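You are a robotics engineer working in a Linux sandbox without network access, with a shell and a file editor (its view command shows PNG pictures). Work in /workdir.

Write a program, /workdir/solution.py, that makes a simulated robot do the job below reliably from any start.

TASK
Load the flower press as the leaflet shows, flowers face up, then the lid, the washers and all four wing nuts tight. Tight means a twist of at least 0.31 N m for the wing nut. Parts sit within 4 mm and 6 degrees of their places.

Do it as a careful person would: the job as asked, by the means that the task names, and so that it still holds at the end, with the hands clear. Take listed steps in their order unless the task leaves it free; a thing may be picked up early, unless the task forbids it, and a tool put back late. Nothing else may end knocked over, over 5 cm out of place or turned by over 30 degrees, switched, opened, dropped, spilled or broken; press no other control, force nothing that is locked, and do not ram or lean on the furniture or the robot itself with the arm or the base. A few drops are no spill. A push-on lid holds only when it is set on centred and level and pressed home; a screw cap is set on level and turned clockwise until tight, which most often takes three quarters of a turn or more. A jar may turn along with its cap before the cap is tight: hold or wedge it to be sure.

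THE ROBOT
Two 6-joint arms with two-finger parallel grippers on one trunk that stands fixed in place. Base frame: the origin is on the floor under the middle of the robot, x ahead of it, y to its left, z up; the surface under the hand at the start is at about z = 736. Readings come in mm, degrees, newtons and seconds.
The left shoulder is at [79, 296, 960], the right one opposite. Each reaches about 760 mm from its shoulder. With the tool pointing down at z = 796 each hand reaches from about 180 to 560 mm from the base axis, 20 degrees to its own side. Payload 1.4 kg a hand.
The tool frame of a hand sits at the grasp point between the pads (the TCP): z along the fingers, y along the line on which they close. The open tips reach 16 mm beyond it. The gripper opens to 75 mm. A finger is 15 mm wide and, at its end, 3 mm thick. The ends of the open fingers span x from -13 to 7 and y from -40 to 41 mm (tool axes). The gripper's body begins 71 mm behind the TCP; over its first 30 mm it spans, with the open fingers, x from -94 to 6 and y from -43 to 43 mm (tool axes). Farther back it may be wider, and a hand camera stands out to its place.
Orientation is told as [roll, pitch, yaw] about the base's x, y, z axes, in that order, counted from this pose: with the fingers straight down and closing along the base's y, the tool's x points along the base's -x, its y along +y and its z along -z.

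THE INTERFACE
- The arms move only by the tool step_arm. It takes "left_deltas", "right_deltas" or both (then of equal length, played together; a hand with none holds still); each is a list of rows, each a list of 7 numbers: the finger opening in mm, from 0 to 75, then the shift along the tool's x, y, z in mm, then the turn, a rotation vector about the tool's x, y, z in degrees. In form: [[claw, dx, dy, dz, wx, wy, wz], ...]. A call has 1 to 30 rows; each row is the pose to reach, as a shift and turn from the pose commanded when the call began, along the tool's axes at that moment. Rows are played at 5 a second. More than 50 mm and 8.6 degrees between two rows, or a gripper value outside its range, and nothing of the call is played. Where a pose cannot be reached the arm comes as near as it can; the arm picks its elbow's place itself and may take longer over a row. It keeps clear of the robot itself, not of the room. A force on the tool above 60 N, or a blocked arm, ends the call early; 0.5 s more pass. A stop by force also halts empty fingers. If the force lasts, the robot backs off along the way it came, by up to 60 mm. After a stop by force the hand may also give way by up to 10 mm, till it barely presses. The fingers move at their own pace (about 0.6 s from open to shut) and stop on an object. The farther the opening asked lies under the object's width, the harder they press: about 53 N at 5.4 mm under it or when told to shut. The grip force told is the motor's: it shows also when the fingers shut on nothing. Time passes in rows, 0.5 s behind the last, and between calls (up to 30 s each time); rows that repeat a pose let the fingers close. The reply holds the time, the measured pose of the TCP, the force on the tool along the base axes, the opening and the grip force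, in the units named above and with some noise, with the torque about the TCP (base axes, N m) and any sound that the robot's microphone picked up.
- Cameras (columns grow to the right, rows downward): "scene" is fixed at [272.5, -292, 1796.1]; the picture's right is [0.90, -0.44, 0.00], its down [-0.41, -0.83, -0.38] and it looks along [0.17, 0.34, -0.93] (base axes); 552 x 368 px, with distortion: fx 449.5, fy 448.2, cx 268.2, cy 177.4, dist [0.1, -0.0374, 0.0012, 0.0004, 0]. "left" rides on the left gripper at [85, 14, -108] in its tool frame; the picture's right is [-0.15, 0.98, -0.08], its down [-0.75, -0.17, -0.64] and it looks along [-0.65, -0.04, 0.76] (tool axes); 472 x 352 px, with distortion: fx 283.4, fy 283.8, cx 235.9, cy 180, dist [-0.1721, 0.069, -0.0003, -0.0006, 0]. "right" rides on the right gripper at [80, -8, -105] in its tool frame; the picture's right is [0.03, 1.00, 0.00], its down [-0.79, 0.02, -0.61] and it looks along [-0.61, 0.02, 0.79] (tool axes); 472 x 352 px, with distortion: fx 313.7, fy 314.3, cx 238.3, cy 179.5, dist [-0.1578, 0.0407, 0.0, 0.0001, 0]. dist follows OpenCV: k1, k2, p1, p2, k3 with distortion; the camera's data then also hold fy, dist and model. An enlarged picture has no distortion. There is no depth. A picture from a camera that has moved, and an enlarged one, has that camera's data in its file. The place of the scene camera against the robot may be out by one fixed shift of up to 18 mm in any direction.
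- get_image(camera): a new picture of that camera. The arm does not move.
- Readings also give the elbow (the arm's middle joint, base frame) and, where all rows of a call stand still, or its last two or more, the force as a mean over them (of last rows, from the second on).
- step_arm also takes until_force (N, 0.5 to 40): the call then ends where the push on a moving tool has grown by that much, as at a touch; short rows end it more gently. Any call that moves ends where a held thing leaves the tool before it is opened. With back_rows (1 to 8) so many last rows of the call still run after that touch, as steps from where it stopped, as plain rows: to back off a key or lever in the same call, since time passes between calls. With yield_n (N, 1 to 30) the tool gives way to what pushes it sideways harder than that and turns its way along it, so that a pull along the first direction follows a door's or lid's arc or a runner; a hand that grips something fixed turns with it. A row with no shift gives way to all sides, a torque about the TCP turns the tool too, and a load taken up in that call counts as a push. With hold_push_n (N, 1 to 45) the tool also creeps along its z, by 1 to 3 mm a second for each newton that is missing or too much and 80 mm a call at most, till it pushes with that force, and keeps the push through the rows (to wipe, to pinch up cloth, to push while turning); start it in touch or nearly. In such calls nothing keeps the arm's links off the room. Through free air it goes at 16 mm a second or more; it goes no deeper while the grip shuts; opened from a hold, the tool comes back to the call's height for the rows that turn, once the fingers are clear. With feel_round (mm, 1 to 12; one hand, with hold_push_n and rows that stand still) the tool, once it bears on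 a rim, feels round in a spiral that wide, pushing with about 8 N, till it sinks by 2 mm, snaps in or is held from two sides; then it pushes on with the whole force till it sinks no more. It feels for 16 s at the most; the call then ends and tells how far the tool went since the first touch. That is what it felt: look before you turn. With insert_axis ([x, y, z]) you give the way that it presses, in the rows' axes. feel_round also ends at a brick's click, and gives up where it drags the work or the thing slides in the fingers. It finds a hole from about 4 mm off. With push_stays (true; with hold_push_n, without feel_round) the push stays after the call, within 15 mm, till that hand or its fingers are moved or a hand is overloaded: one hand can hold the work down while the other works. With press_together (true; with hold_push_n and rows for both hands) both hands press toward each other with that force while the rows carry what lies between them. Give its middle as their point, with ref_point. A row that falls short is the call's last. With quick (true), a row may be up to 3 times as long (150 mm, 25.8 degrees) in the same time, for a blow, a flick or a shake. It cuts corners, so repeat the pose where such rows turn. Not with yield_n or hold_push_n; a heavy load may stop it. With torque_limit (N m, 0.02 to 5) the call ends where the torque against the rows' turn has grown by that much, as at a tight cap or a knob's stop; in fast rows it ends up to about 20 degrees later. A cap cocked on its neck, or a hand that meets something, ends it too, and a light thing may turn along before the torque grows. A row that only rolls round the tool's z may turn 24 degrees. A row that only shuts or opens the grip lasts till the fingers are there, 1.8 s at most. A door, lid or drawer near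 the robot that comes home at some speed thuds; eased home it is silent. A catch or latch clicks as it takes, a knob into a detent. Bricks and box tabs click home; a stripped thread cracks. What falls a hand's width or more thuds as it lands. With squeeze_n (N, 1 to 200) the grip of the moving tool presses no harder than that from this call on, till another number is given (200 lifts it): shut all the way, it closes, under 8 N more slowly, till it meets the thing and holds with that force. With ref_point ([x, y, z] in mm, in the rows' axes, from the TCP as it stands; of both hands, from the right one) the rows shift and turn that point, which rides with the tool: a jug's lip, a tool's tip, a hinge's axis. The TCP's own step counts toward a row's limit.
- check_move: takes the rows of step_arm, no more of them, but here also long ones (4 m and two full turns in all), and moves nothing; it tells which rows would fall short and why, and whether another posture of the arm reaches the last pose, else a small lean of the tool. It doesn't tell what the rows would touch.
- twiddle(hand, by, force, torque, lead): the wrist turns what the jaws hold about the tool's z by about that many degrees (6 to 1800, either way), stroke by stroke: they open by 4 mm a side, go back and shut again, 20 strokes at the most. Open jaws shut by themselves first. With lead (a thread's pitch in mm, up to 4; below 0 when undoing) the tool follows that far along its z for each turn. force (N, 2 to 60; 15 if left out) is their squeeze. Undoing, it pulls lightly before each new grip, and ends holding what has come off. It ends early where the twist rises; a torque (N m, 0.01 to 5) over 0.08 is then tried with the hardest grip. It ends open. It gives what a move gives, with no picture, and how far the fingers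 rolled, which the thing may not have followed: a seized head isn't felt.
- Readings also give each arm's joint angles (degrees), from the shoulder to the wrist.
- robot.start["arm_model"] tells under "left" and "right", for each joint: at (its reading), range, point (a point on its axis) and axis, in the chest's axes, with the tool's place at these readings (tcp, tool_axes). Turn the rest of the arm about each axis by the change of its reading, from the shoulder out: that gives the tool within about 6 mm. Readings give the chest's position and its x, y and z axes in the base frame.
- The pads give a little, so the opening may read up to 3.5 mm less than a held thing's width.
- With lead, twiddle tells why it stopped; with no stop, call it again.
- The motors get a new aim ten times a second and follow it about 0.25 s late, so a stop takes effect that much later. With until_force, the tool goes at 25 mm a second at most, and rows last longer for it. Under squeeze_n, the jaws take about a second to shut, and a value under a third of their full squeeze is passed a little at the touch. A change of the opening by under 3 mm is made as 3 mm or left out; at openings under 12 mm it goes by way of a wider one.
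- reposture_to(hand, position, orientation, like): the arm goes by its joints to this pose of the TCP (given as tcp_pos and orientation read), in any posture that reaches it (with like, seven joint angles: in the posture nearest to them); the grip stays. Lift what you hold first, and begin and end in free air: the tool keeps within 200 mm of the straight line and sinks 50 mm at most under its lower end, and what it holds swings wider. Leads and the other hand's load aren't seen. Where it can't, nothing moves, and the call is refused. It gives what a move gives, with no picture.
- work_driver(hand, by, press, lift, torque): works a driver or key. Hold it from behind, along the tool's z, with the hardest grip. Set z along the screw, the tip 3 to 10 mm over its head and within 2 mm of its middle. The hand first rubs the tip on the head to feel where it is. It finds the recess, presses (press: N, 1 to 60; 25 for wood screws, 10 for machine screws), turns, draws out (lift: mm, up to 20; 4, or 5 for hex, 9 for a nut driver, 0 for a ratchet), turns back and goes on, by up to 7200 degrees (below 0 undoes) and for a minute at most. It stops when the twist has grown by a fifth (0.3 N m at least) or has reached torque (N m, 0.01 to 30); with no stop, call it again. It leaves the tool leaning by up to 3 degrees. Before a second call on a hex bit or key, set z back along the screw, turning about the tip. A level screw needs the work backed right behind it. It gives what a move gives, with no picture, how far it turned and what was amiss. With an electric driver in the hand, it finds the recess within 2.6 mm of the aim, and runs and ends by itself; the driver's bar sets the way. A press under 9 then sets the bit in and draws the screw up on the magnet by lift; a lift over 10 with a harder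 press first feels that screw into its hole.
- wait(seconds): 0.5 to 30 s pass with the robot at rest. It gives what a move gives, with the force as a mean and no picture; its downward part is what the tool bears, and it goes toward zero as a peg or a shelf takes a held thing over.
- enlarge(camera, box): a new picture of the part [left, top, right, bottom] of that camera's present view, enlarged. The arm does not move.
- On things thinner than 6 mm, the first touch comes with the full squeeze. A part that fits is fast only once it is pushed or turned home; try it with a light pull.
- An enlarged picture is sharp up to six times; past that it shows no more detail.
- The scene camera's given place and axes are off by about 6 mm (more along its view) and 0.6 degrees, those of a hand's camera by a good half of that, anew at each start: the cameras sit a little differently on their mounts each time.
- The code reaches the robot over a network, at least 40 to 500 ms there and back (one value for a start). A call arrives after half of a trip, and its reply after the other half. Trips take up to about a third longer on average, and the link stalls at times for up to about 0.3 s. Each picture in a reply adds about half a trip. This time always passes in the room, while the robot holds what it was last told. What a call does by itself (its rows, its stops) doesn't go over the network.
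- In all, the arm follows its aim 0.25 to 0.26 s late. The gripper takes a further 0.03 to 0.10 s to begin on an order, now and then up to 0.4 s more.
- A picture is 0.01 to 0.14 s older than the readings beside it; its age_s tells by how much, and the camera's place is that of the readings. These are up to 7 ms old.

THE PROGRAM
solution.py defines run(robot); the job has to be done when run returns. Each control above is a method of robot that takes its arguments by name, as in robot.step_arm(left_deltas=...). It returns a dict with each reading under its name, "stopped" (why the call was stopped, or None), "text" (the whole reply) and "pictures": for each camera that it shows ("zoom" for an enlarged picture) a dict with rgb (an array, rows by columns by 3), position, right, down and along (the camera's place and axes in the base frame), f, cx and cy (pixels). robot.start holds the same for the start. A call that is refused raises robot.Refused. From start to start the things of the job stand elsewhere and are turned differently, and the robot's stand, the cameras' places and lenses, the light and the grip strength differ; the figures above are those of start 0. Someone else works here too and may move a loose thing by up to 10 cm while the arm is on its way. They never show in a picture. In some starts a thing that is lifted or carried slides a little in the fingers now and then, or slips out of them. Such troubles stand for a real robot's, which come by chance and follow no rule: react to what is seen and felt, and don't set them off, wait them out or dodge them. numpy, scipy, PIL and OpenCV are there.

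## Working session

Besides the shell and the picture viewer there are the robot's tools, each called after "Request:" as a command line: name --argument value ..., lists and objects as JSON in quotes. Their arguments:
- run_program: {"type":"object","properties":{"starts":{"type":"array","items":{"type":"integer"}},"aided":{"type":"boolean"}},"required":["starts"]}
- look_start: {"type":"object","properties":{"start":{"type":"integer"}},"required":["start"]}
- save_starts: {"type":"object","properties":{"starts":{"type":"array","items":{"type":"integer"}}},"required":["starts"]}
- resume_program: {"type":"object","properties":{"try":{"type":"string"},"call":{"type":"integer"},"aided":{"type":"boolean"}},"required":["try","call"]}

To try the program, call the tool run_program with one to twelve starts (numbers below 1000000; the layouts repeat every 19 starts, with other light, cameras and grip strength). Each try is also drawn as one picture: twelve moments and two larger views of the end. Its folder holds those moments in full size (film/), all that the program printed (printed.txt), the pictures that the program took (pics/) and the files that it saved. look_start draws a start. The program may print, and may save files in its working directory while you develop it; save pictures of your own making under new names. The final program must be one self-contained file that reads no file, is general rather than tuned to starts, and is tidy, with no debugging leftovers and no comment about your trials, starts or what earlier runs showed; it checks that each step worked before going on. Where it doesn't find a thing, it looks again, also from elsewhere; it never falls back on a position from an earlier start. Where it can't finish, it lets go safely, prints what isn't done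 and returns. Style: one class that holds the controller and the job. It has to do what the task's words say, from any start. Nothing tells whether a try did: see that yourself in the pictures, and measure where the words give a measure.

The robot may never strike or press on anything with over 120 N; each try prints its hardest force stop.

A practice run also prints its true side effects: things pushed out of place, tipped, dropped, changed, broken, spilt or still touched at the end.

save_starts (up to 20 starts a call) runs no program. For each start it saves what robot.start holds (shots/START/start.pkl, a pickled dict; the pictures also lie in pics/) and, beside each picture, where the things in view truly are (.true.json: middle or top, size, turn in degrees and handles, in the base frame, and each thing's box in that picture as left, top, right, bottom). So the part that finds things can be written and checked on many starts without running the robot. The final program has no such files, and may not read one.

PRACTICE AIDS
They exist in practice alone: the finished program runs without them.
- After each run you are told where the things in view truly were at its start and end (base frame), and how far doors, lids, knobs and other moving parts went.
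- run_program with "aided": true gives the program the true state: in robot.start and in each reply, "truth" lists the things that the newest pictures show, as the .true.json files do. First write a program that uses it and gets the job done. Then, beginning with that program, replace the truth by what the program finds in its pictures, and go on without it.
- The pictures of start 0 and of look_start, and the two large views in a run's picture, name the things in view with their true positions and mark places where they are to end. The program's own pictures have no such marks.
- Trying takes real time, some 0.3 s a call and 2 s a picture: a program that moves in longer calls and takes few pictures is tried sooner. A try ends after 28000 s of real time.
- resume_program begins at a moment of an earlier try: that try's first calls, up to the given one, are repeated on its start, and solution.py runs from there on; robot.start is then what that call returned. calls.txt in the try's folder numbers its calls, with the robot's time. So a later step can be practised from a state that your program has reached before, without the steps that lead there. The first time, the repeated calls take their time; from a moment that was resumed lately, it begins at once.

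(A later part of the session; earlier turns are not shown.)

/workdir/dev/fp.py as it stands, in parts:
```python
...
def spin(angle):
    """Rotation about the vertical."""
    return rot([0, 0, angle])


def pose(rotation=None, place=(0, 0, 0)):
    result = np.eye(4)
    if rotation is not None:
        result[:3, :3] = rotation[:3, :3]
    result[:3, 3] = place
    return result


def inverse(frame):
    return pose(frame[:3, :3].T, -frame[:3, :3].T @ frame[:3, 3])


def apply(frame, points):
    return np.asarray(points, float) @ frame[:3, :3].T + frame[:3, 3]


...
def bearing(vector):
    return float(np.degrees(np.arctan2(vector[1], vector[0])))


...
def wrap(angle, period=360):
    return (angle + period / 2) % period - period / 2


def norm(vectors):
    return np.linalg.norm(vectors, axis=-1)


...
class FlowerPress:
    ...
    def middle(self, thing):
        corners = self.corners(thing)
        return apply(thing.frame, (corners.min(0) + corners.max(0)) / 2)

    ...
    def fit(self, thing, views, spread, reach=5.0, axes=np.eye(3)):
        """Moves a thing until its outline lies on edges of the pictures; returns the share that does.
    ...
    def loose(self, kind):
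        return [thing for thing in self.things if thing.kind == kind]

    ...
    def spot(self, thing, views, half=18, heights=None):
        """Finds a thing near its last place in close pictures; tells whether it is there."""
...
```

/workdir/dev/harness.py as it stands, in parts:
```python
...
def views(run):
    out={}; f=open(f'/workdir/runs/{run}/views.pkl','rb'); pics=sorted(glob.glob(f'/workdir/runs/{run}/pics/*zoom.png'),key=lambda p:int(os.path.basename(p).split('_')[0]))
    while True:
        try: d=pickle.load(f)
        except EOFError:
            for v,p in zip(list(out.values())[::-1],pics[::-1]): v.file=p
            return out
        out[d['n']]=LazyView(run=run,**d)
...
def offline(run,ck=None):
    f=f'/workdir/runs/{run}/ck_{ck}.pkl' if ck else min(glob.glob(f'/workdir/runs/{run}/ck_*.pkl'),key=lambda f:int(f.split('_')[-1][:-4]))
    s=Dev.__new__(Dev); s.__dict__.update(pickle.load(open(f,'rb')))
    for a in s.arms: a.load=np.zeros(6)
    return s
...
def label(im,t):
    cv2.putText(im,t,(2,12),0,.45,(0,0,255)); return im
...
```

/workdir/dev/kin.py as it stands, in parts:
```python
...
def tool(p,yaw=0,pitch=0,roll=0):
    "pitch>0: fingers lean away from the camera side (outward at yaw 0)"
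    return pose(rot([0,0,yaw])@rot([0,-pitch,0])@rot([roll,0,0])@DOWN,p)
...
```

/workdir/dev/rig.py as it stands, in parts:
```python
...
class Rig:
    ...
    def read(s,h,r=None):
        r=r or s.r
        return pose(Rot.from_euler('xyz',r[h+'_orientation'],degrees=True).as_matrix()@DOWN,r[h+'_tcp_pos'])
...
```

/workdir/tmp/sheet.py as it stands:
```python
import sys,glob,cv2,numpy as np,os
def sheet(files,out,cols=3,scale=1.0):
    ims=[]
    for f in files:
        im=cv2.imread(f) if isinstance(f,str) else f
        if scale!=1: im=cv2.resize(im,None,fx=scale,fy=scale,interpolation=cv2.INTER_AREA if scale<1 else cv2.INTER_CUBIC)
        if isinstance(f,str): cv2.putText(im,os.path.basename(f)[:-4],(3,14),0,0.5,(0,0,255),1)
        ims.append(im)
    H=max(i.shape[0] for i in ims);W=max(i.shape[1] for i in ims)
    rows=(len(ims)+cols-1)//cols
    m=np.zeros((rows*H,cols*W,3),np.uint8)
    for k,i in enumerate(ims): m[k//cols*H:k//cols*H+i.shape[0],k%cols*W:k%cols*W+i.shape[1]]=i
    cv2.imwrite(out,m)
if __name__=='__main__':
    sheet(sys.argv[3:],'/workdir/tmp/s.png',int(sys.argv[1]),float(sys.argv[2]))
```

View /workdir/tmp/s.png

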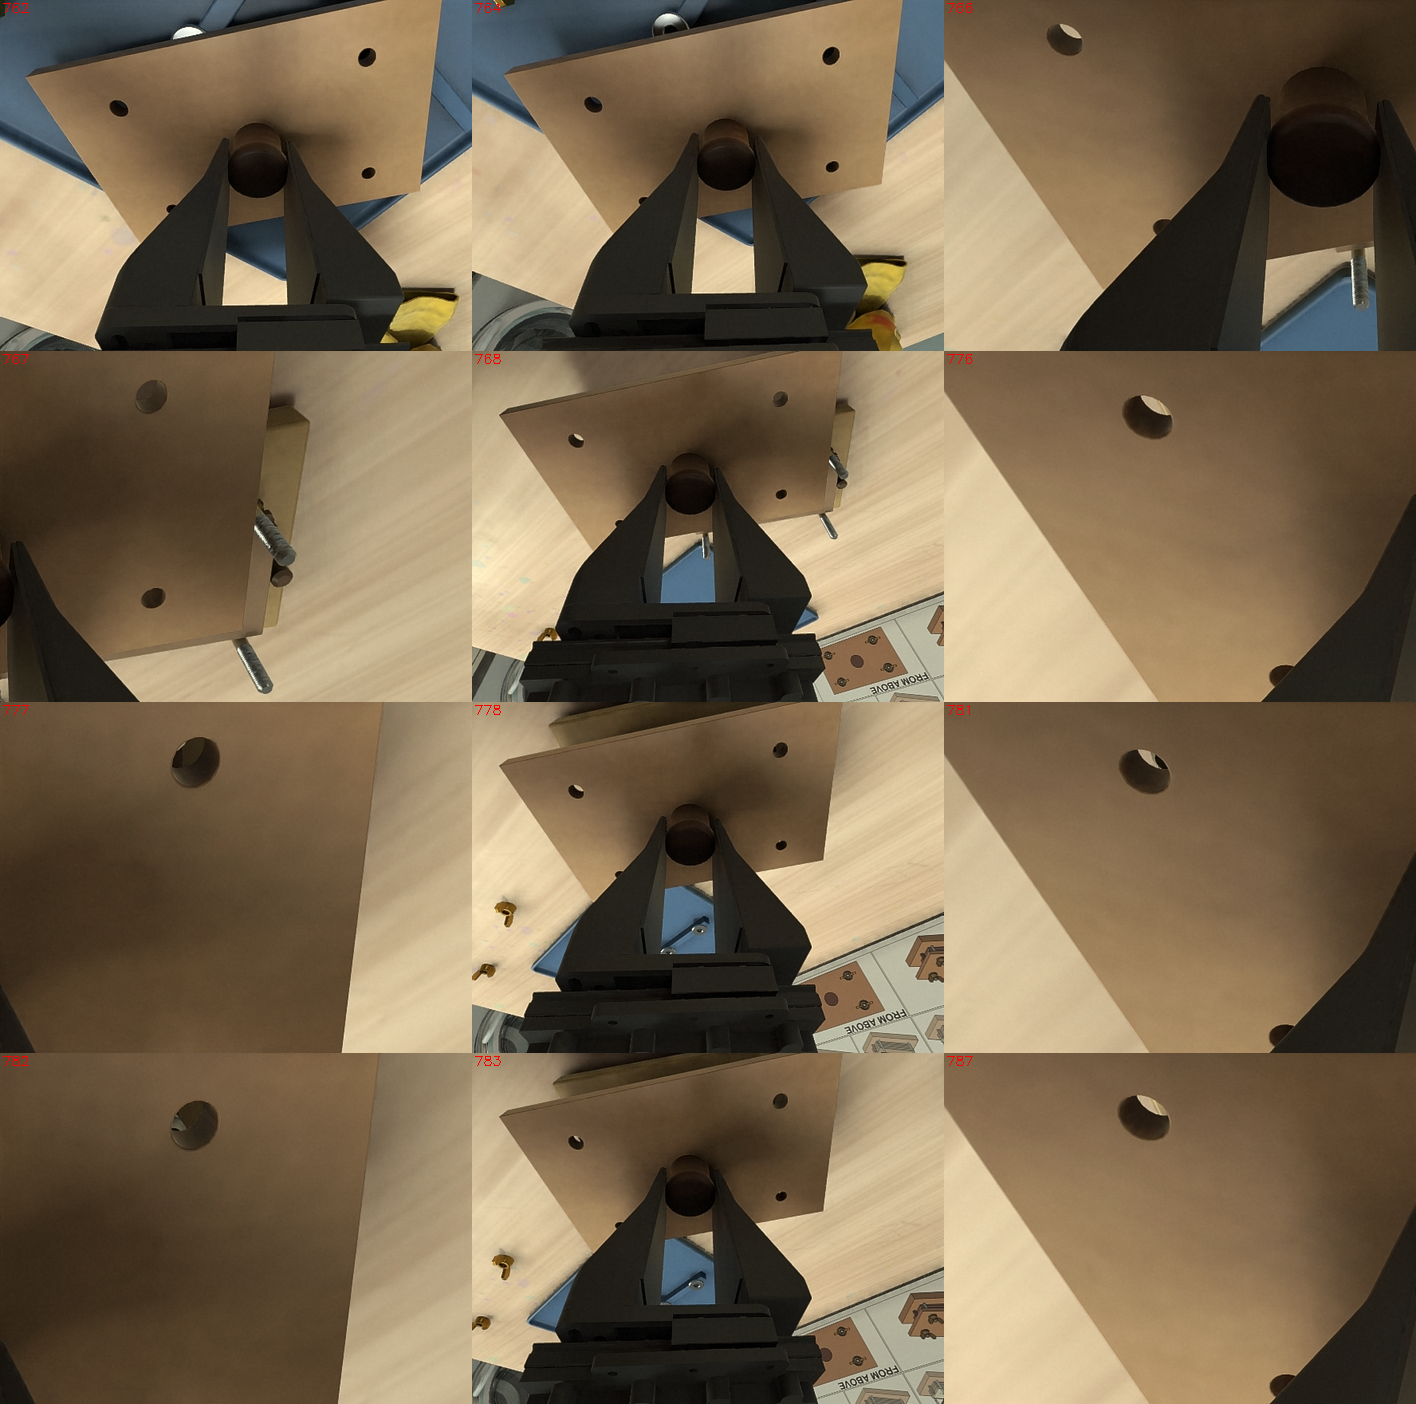

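```bash
cd /workdir && cat > tmp/a.py <<'E'
import sys,re; sys.path.insert(0,'dev'); sys.path.insert(0,'tmp')
from harness import *
import io,contextlib
def tf(v,name):
    t=[t for t in v.truth if name in t['name']]
    return pose(spin(t[0]['yaw']),t[0]['centre']) if t else None
for i in (1,2,3,4,5,6,8):
    run=f'028_start{i}'; L=open(f'runs/{run}/log.txt').read()
    a=int(re.search(r'CK STEP load_cards (\d+)',L)[1]); b=min(int(re.search(r'CK lid (\d+)',L)[1]),a+120)
    s=offline(run,a); V=views(run); lid=s.loose('lid')[0]; arm=s.right
    ks=[k for k in V if a<k<b]; print('==',i,s.scale,re.search(r'grasp lid.*',L)[0][35:], 'press z',s.press.frame[2,3]-s.table)
    P0=s.press.frame; grip=None; first=None; B=None
    for k in ks:
        v=V[k]; wide=v.f<330 and norm(v.tool[:2,3]-P0[:2,3])<110
        B=tf(v,'base') if tf(v,'base') is not None else B
        if v.opening<30 and grip is None:
            with contextlib.redirect_stdout(io.StringIO()): s.spot(lid,[v])
            grip=inverse(v.tool)@lid.frame
        if grip is None or v.opening>30: continue
        lid.frame=v.tool@grip
        if wide:
            s.fit(lid,[V[k-2],V[k-1],v],(2.5,1,2.5,1.5,3,2),4,v.tool); grip=inverse(v.tool)@lid.frame
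            T=inverse(B)@tf(v,'lid'); flip=1 if B[:,0]@P0[:,0]>0 else -1
            true=np.r_[T[:2,3]*flip,wrap(bearing(T[:,0]),180)]
            def est(P): 
                E=inverse(P)@lid.frame; return np.r_[apply(E,[0,0,16])[:2],wrap(bearing(E[:,0]),180)]-true
            s.press.frame=P0 if first is None else first
            sup=s.fit(s.press,[v],[3,3,1,0,0,2],6); n=len(s.last[0])
            if first is None: first=s.press.frame
            print(k,'true',true,'| old',est(P0),'first',est(first),'now',est(s.press.frame),'%.2f'%sup,n,'%.1f'%(s.press.frame[2,3]-s.table))
E
python3 tmp/a.py
```

```text
== 1 0.9288671864950493  ('right', [(0, 0, 17), 270, 0, 0, 0], 50, '6.2') press z 0.9645221181136776
627 true [-61.73  58.66  -1.  ] | old [ 0.69 -0.06  0.81] first [-1.76  0.52  0.61] now [-1.76  0.52  0.61] 0.90 94 1.6
636 true [ 0.6 -0.8  0. ] | old [2.1  1.07 0.44] first [-0.55  1.44  0.24] now [-0.79  0.22  0.17] 0.88 100 1.3
640 true [ 0.8  0.6 -1. ] | old [2.14 0.09 1.04] first [-0.51  0.46  0.85] now [-1.19 -0.84 -0.01] 0.85 97 1.5
645 true [0.8 0.6 0. ] | old [2.71 0.34 1.14] first [0.06 0.71 0.94] now [-0.79 -0.18  0.97] 0.84 95 1.2
651 true [1.79 2.6  1.  ] | old [ 2.35 -1.22  0.47] first [-0.29 -0.86  0.28] now [-0.17 -0.74  1.39] 0.82 94 1.5
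655 true [1. 2. 0.] | old [ 2.93 -1.33  0.72] first [ 0.28 -0.96  0.53] now [-0.02 -1.51  1.02] 0.80 98 1.5
663 true [0. 0. 0.] | old [ 3.16 -0.23 -0.2 ] first [ 0.51  0.14 -0.4 ] now [-0.05 -0.3  -0.34] 0.85 112 1.1
== 2 1.0293094049234282  ('right', [(0, 0, 17), 270, 0, 16, 0], 50, '7.4') press z -1.027677994556143
559 true [57.92 14.92  0.  ] | old [ 2.09 -1.83  0.59] first [0.69 1.76 0.99] now [0.69 1.76 0.99] 0.84 109 -2.4
566 true [-0.82 -0.57  0.  ] | old [ 2.13 -1.99  0.25] first [0.84 1.19 0.65] now [-0.18 -0.45  0.77] 0.81 90 -2.7
576 true [ 0.57 -0.82 -1.  ] | old [ 1.76 -1.05  0.5 ] first [0.46 2.14 0.9 ] now [-0.74  0.17  0.84] 0.82 85 -2.1
581 true [-0. -0. -1.] | old [ 2.12 -1.58  0.87] first [0.82 1.6  1.28] now [-0.19 -0.46  1.31] 0.83 86 -2.6
586 true [-0. -0. -1.] | old [ 2.55 -2.04  0.63] first [1.25 1.15 1.03] now [-0.37  0.23  0.6 ] 0.78 105 -1.7
== 3 0.9567450483985899  ('right', [(0, 0, 17), 315, 0, 24, 0], 50, '9.2') press z 0.027793258847964353
767 true [-36.54 -13.79   0.  ] | old [-0.34  1.12 -0.38] first [ 0.53 -0.2  -0.07] now [ 0.53 -0.2  -0.07] 0.91 110 -0.6
775 true [-1.39  0.27  0.  ] | old [ 0.8   0.85 -0.19] first [ 1.6  -0.27  0.11] now [ 1.14 -0.16  0.1 ] 0.86 102 0.2
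780 true [0. 0. 0.] | old [ 0.3   0.66 -0.59] first [ 1.1  -0.47 -0.28] now [ 0.97 -0.22 -0.45] 0.85 104 0.0
784 true [0. 0. 0.] | old [ 0.02  0.64 -0.02] first [ 0.82 -0.48  0.28] now [ 0.59 -0.31  0.21] 0.87 102 0.1
795 true [0. 0. 0.] | old [ 0.12  0.87 -0.52] first [ 0.92 -0.25 -0.21] now [ 0.78 -0.47 -0.32] 0.85 109 -0.0
== 4 1.017703291725022  ('right', [(0, 0, 17), 270, 0, 24, 0], 50, '8.2') press z -1.0266009278460615
679 true [ -3.93 -10.08   0.  ] | old [ 2.27 -1.3   0.19] first [0.19 0.11 0.12] now [0.19 0.11 0.12] 0.93 71 -0.9
686 true [0. 0. 1.] | old [ 2.06 -1.4  -0.56] first [-0.01  0.   -0.64] now [ 0.21 -0.19 -0.31] 0.86 72 -0.9
691 true [0. 0. 0.] | old [ 1.8  -1.11 -0.3 ] first [-0.26  0.3  -0.37] now [0.34 0.04 0.07] 0.83 74 -1.1
698 true [-0.82 -0.57  0.  ] | old [ 2.12 -0.64 -0.55] first [ 0.06  0.77 -0.62] now [ 0.38  0.4  -0.33] 0.86 90 -0.6
== 5 0.9395822777583975  ('right', [(0, 0, 17), 270, 0, 32, 0], 50, '9.2') press z -0.1221857767320671
708 true [-9.19  0.74  0.  ] | old [0.64 0.03 0.03] first [-0.57  0.53 -0.33] now [-0.57  0.53 -0.33] 0.92 98 -0.4
718 true [-0.22 -1.4   0.  ] | old [1.34 1.04 0.  ] first [ 0.13  1.48 -0.35] now [-0.3   0.78  0.17] 0.92 88 0.4
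723 true [0.81 0.59 1.  ] | old [ 0.85 -0.09 -0.08] first [-0.36  0.34 -0.44] now [-0.06  0.11 -0.03] 0.93 92 -0.2
727 true [-0.81 -0.59  1.  ] | old [ 1.53  0.54 -0.49] first [ 0.32  0.99 -0.84] now [ 0.26  0.11 -0.6 ] 0.92 88 -0.2
731 true [-0. -0.  0.] | old [1.05 0.48 0.28] first [-0.16  0.92 -0.08] now [-0.28  0.62  0.39] 0.92 90 -0.1
745 true [ 0.59 -0.81  1.  ] | old [1.07 0.38 0.26] first [-0.15  0.82 -0.09] now [-0.34 -0.01  0.4 ] 0.93 92 -0.2
751 true [0.81 0.59 0.  ] | old [ 1.06 -0.3   0.42] first [-0.15  0.14  0.06] now [-0.36 -0.18  0.77] 0.91 91 0.5
== 6 0.955666625926807  ('right', [(0, 0, 17), 255, 0, 0, 0], 50, '6.2') press z -0.14246404006598823
768 true [-43.26  60.04   0.  ] | old [ 1.21 -0.55  0.34] first [-0.92  0.57  0.23] now [-0.92  0.57  0.23] 0.93 94 0.1
778 true [ 1.39 -0.25  0.  ] | old [0.99 0.21 0.46] first [-1.26  1.23  0.34] now [-1.16 -2.13 -0.48] 0.85 42 -0.1
783 true [2.13 3.93 2.  ] | old [ 0.27 -1.57 -0.66] first [-1.98 -0.54 -0.78] now [-2.4  -3.02 -2.94] 0.81 50 -0.0
789 true [1.31 3.36 3.  ] | old [ 1.09 -1.62 -0.46] first [-1.16 -0.6  -0.58] now [-0.61 -1.14 -0.74] 0.76 53 -0.1
803 true [2.95 4.51 3.  ] | old [ 0.47 -1.59  0.07] first [-1.78 -0.57 -0.05] now [-1.31 -0.8  -0.42] 0.78 58 -0.2
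807 true [2.7  3.11 3.  ] | old [ 0.63 -0.97 -0.14] first [-1.62  0.06 -0.25] now [-0.96 -0.44 -0.48] 0.76 56 -0.1
818 true [3.52 3.69 3.  ] | old [ 0.84 -0.67  0.14] first [-1.4   0.35  0.02] now [-1.27 -0.41 -0.13] 0.77 61 -0.2
824 true [2.7  3.11 3.  ] | old [ 1.23 -0.12 -0.12] first [-1.02  0.91 -0.24] now [-0.71 -0.29 -0.44] 0.79 58 -0.2
833 true [2.7  3.11 3.  ] | old [ 0.86 -0.04 -0.25] first [-1.39  0.99 -0.37] now [-0.59 -0.26 -0.67] 0.74 58 -0.2
838 true [2.7  3.11 3.  ] | old [ 0.66  0.02 -0.09] first [-1.58  1.04 -0.21] now [-0.87 -0.44 -0.63] 0.77 58 -0.2
852 true [2.13 3.93 3.  ] | old [ 0.93 -0.73 -0.18] first [-1.32  0.3  -0.3 ] now [-0.39 -0.94 -0.51] 0.77 59 -0.2
863 true [4.91 3.44 3.  ] | old [ 0.53 -0.36 -0.15] first [-1.72  0.66 -0.27] now [-1.21 -1.21 -0.78] 0.85 58 -0.3
== 8 0.9884685284364978  ('right', [(0, 0, 17), 330, 0, 40, 0], 50, '10.6') press z -0.25795750535428397
703 true [-62.11 -40.54   0.  ] | old [ 1.18 -0.47 -0.22] first [-0.9  -0.31 -0.33] now [-0.9  -0.31 -0.33] 0.87 132 -0.6
711 true [ 1.4 -0.2  0. ] | old [0.78 0.1  0.23] first [-1.23  0.15  0.12] now [ 1.69 -0.1   0.24] 0.92 80 0.2
716 true [-2.2 -0.4  0. ] | old [ 1.21  0.33 -0.05] first [-0.8   0.38 -0.16] now [ 3.04  0.03 -0.11] 0.91 80 -0.2
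724 true [-3.6  -0.21  0.  ] | old [1.73 0.29 0.03] first [-0.28  0.34 -0.07] now [ 0.75  0.26 -0.19] 0.91 79 -0.7
730 true [-0.6  0.8  0. ] | old [ 1.62 -0.27  0.39] first [-0.39 -0.22  0.28] now [ 2.82 -0.21  0.53] 0.93 77 0.6
736 true [-2.8   0.39  0.  ] | old [ 1.   -0.41  0.08] first [-1.01 -0.36 -0.03] now [ 2.56 -0.78  0.04] 0.92 79 -0.1
747 true [-0.8 -0.6  0. ] | old [ 0.91  0.84 -0.06] first [-1.1   0.89 -0.17] now [-0.23  0.45 -0.4 ] 0.91 90 0.1
```

```bash
cd /workdir && grep -nE "grasp nut|CK nut|spot nut" runs/028_start5/log.txt | cut -c1-150 | head -50; cat > tmp/a.py <<'E'
import sys; sys.path.insert(0,'dev'); sys.path.insert(0,'tmp')
from harness import *
from sheet import sheet
V=views('028_start5'); s=offline('028_start5',1070)
ks=[k for k in V if 1070<k<1112]
print(ks,[ (t.kind,s.middle(t)) for t in s.things])
sheet([label(np.ascontiguousarray(V[k].rgb[...,::-1]),str(k)) for k in ks[4:20]],'tmp/s.png',4,0.75)
E
python3 tmp/a.py
```

```text
20:   spot nut 0.50 0.91 [ 414.42 -181.78  752.15] -2 1
21:   spot nut 0.53 0.91 [ 520.05 -263.85  755.5 ] 62 0
22:   spot nut 0.45 0.90 [ 486.99 -200.93  755.54] 68 0
23:   spot nut 0.50 0.87 [460.31  87.93 752.19] -82 1
30:grasp nut [460.31  87.93 752.19] ('left', [(0, 0, 6.5), 0, 14, 0, 0], 18, '11.5')
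31:   spot nut 0.53 0.89 [459.62  86.61 752.12] -83 1
37:   spot nut 0.61 0.90 [220.9   59.01 752.04] 0 1
377:grasp nut [220.9   59.01 752.03] ('left', [(0, 0, 6.5), 0, 14, 0, 0], 18, '8.2')
378:   spot nut 0.62 0.92 [221.72  59.27 752.06] 0 0
399:CK nut 990 t=1306 real=1437
400:grasp nut [ 414.42 -181.78  752.14] ('right', [(0, 0, 6.5), 0, 14, 0, 0], 18, '8.1')
401:grasp nut [ 487.2  -200.88  755.53] ('right', [(0, 0, 6.5), 0, 14, 0, 0], 18, '8.1')
402:   spot nut 0.42 0.78 [ 485.4  -195.25  755.63] 72 4
427:CK nut 1036 t=1364 real=1496
428:grasp nut [ 520.1  -263.89  755.49] ('right', [(0, 0, 6.5), 0, 14, 0, 0], 18, '8.7')
429:   spot nut 0.48 0.90 [ 514.13 -256.7   755.72] 59 1
446:CK nut 1070 t=1408 real=1560
447:   spot nut 0.33 0.56 [335.61  55.69 749.46] -120 98
448:   spot nut 0.32 0.58 [328.57  46.31 749.27] -121 99
449:   spot nut 0.30 0.56 [332.38  50.86 749.31] -129 99
450:   spot nut 0.29 0.58 [337.47  57.19 749.39] -127 99
451:   spot nut 0.28 0.61 [329.91  46.49 749.33] -129 99
452:grasp nut [329.91  46.49 749.33] None
453:   spot nut 0.36 0.49 [337.54  59.41 802.17] -118 95
454:   spot nut 0.35 0.48 [334.86  55.33 802.05] -124 95
455:   spot nut 0.32 0.47 [341.44  63.98 801.78] -129 97
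456:   spot nut 0.32 0.38 [328.52  47.04 801.83] -120 97
457:   spot nut 0.31 0.40 [318.24  32.54 802.  ] -122 96
458:   spot nut 0.31 0.44 [314.94  28.1  802.08] -123 95
459:   spot nut 0.34 0.64 [343.38  63.63 748.79] -129 119
460:grasp nut [343.38  63.63 748.79] None
461:   spot nut 0.31 0.52 [355.17  60.14 801.46] -102 98
462:   spot nut 0.27 0.43 [339.72  63.37 801.74] -120 97
463:   spot nut 0.27 0.46 [344.44  68.52 801.96] -120 96
464:   spot nut 0.27 0.49 [349.47  67.71 801.21] -38 118
465:   spot nut 0.25 0.45 [337.02  59.49 802.03] -118 96
466:   spot nut 0.25 0.42 [347.51  73.14 802.11] -122 95
467:   spot nut 0.36 0.54 [348.29  70.89 749.06] -132 117
468:   spot nut 0.31 0.43 [342.51  75.   748.75] -130 119
469:   spot nut 0.31 0.58 [346.34  66.71 748.55] -132 121
470:grasp nut [346.34  66.71 748.55] None
471:   spot nut 0.31 0.56 [355.34  61.35 801.5 ] -104 98
472:   spot nut 0.29 0.44 [340.89  64.43 801.9 ] -119 96
473:   spot nut 0.27 0.50 [353.26  62.   801.82] -111 97
474:   spot nut 0.26 0.52 [349.9   68.6  801.12] -38 118
475:   spot nut 0.26 0.44 [345.45  70.07 801.98] -119 96
476:   spot nut 0.26 0.48 [334.23  54.45 801.89] -122 97
477:   spot nut 0.36 0.53 [348.74  71.43 748.89] -132 118
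478:   spot nut 0.31 0.63 [342.21  61.89 748.65] -130 120
479:grasp nut [335.08  52.3  748.69] None
[1073, 1075, 1077, 1079, 1081, 1083, 1086, 1088, 1090, 1092, 1094, 1097, 1099, 1101, 1103, 1105, 1107, 1109, 1111] [('tray', array([541.63, 310.55, 750.38])), ('tray', array([ 579.38, -182.98,  750.44])), ('base', array([346.05,  -7.79, 781.14]))]
```

View /workdir/tmp/s.png

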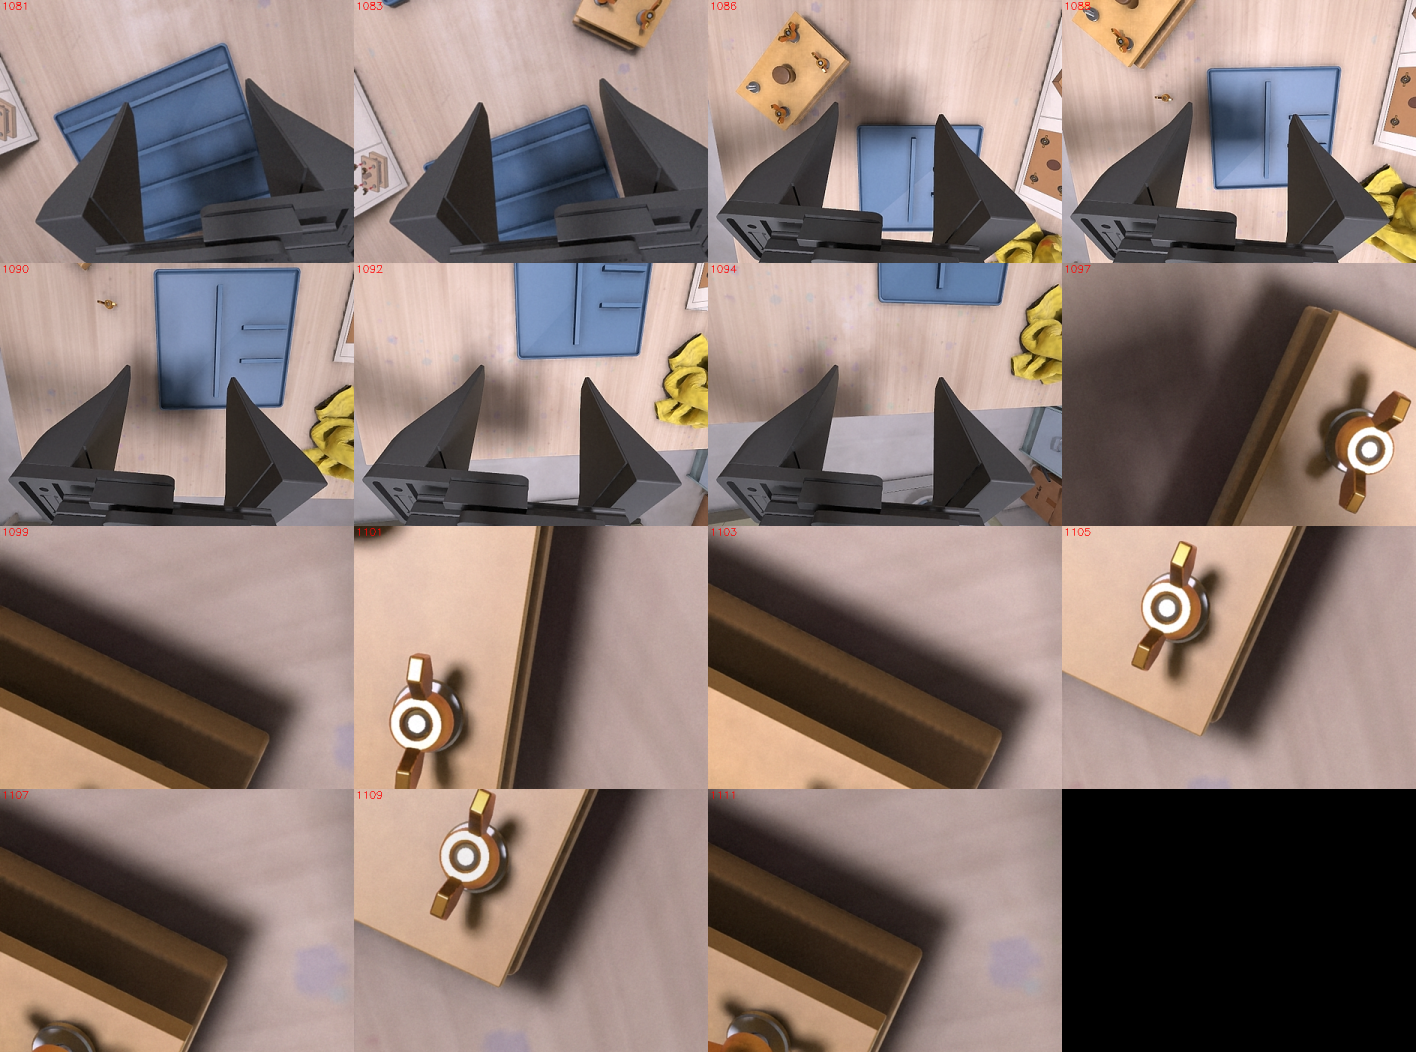

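```bash
cd /workdir && sed -n '/CK nut 1087/,$p' runs/028_start8/log.txt | cut -c1-150 | grep -vE "spot base|settled" | awk 'NR<=34'; echo ...;  sed -n '/CK run_down 1931/,$p' runs/028_start8/log.txt | cut -c1-150 | head -24
```

```text
CK nut 1087 t=1271 real=1484
grasp base [347.22 -12.78 783.7 ] ('right', [(0, 0, 67), 255, 0, 0, 0], 45, '2.8')
  seized 24.5 [-0.09  0.16  0.16 -0.44  0.08  0.07]
   nut 0.93 0.00 [-51.08 -29.93  66.63] 75.5 press [359.9  -12.19 744.31] 107.4 1108
  hub 12.9 3 1113
   turned -76 [ 1.65  2.35  1.48  0.45 -0.47 -0.82] 12.9 [ 0.7   0.4   0.7   0.04 -0.22  0.06] [251.44 431.94]
   nut 0.91 0.00 [-51.08 -29.93  66.63] 176.6 press [358.53 -11.41 744.66] 107.1 1118
  hub 12.6 104 1121
   turned -76 [ 0.92  4.26  0.94  0.88 -0.38 -0.63] 12.6 [ 0.6  -1.    0.4   0.02 -0.17  0.09] [251.44 431.94]
   nut 0.91 0.00 [-51.08 -29.93  66.63] 176.8 press [358.16 -12.27 744.57] 106.3 1126
  hub 12.6 103 1129
   turned -76 [ 0.8   4.92  1.4   0.95 -0.35 -0.47] 12.6 [-1.6  -1.6   0.2   0.03 -0.2   0.04] [251.44 431.94]
   nut 0.92 0.00 [-51.08 -29.93  66.63] 177.7 press [358.4  -13.63 744.6 ] 105.7 1134
  hub 12.2 103 1139
   turned -79 [-0.2   3.47  0.17  0.71 -0.09 -0.66] 12.2 [-0.2  -0.2   0.4   0.02 -0.24  0.04] [251.41 431.92]
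   nut 0.92 0.00 [-51.08 -29.93  66.63] 175.3 press [358.54 -13.31 744.66] 106.3 1144
  hub 11.9 102 1148
   turned -79 [ 0.01  4.23 -0.4   0.77 -0.17 -0.44] 11.9 [ 1.1  -0.2   0.6   0.06 -0.14  0.02] [251.4  431.94]
   nut 0.90 0.00 [-51.08 -29.93  66.63] 174.5 press [359.8  -14.66 744.76] 106.0 1153
  hub 11.9 100 1156
   turned -79 [ 0.76  3.52  0.28  0.7  -0.3  -0.53] 11.9 [ 1.   -0.5   0.6   0.02 -0.16  0.07] [251.4  431.94]
   nut 0.75 0.00 [-51.08 -29.93  66.63] 174.9 press [359.68 -15.47 744.59] 106.2 1161
  hub 11.9 101 1164
   turned -79 [ 1.04  3.25  1.55  0.58 -0.32 -0.61] 11.9 [ 0.8  -0.4   0.5   0.02 -0.13  0.06] [251.4  431.94]
   nut 0.72 0.00 [-51.08 -29.93  66.63] 174.4 press [359.21 -15.03 744.46] 106.0 1169
  hub 11.5 100 1172
   turned -79 [ 0.77  4.96  0.1   0.64 -0.22 -0.38] 11.2 [ 1.4  -1.3   1.1   0.01 -0.09  0.1 ] [251.4  431.94]
   nut 0.80 0.00 [-51.08 -29.93  66.63] 174.5 press [359.45 -16.48 744.66] 105.5 1177
  hub 11.5 100 1180
   turned -79 [ 1.2   5.11  1.61  0.71 -0.59 -0.33] 11.5 [ 1.2  -0.1   0.5   0.05 -0.11  0.11] [251.4  431.94]
   no nut 0.65
   nut 0.68 0.00 [-51.08 -29.93  66.63] 175.1 press [360.2  -18.19 745.25] 104.4 1192
  hub 11.2 99 1195
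   turned -80 [ 1.46  4.19  0.77  0.69 -0.59 -0.21] 10.8 [-0.2  -1.5   0.8  -0.08  0.12  0.03] [251.4  431.94]
...
CK run_down 1931 t=2763 real=3950
   spot nut 0.25 0.44 [294.45  30.65 753.75] -72 3
   spot nut 0.24 0.43 [296.53  25.83 753.86] -72 1
   spot nut 0.22 0.42 [295.65  41.21 751.31] 110 96
   spot nut 0.21 0.33 [295.04  22.5  753.81] -86 2
   spot nut 0.21 0.35 [292.23  31.   753.81] -58 0
   spot nut 0.20 0.41 [295.34  43.71 751.05] 87 98
   spot nut 0.22 0.45 [296.13  36.44 753.74] -60 4
   spot nut 0.22 0.40 [297.13  29.01 753.83] -61 3
   spot nut 0.22 0.54 [300.61  26.55 753.78] -77 1
   spot nut 0.21 0.55 [298.3   33.03 753.85] -77 1
   spot nut 0.21 0.43 [293.14  29.9  753.75] -72 1
   spot nut 0.20 0.41 [298.4   14.39 753.74] -72 3
   spot nut 0.26 0.55 [323.14 -45.1  753.78] -72 4
   spot nut 0.26 0.52 [328.48 -61.54 753.78] -72 3
   spot nut 0.26 0.53 [324.91 -50.39 753.74] -72 4
   spot nut 0.26 0.50 [332.58 -73.72 753.87] -72 2
   spot nut 0.25 0.53 [330.81 -68.74 753.75] -72 5
   spot nut 0.24 0.39 [327.35 -74.84 753.8 ] -69 1
   spot nut 0.21 0.55 [324.   -48.35 753.8 ] -72 4
   spot nut 0.19 0.52 [331.99 -72.13 753.78] -72 4
   spot nut 0.19 0.50 [327.78 -59.28 753.84] -72 2
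   spot nut 0.15 0.32 [322.74 -72.67 750.57] 34 116
   spot nut 0.15 0.37 [325.9  -73.2  751.29] -132 96
```

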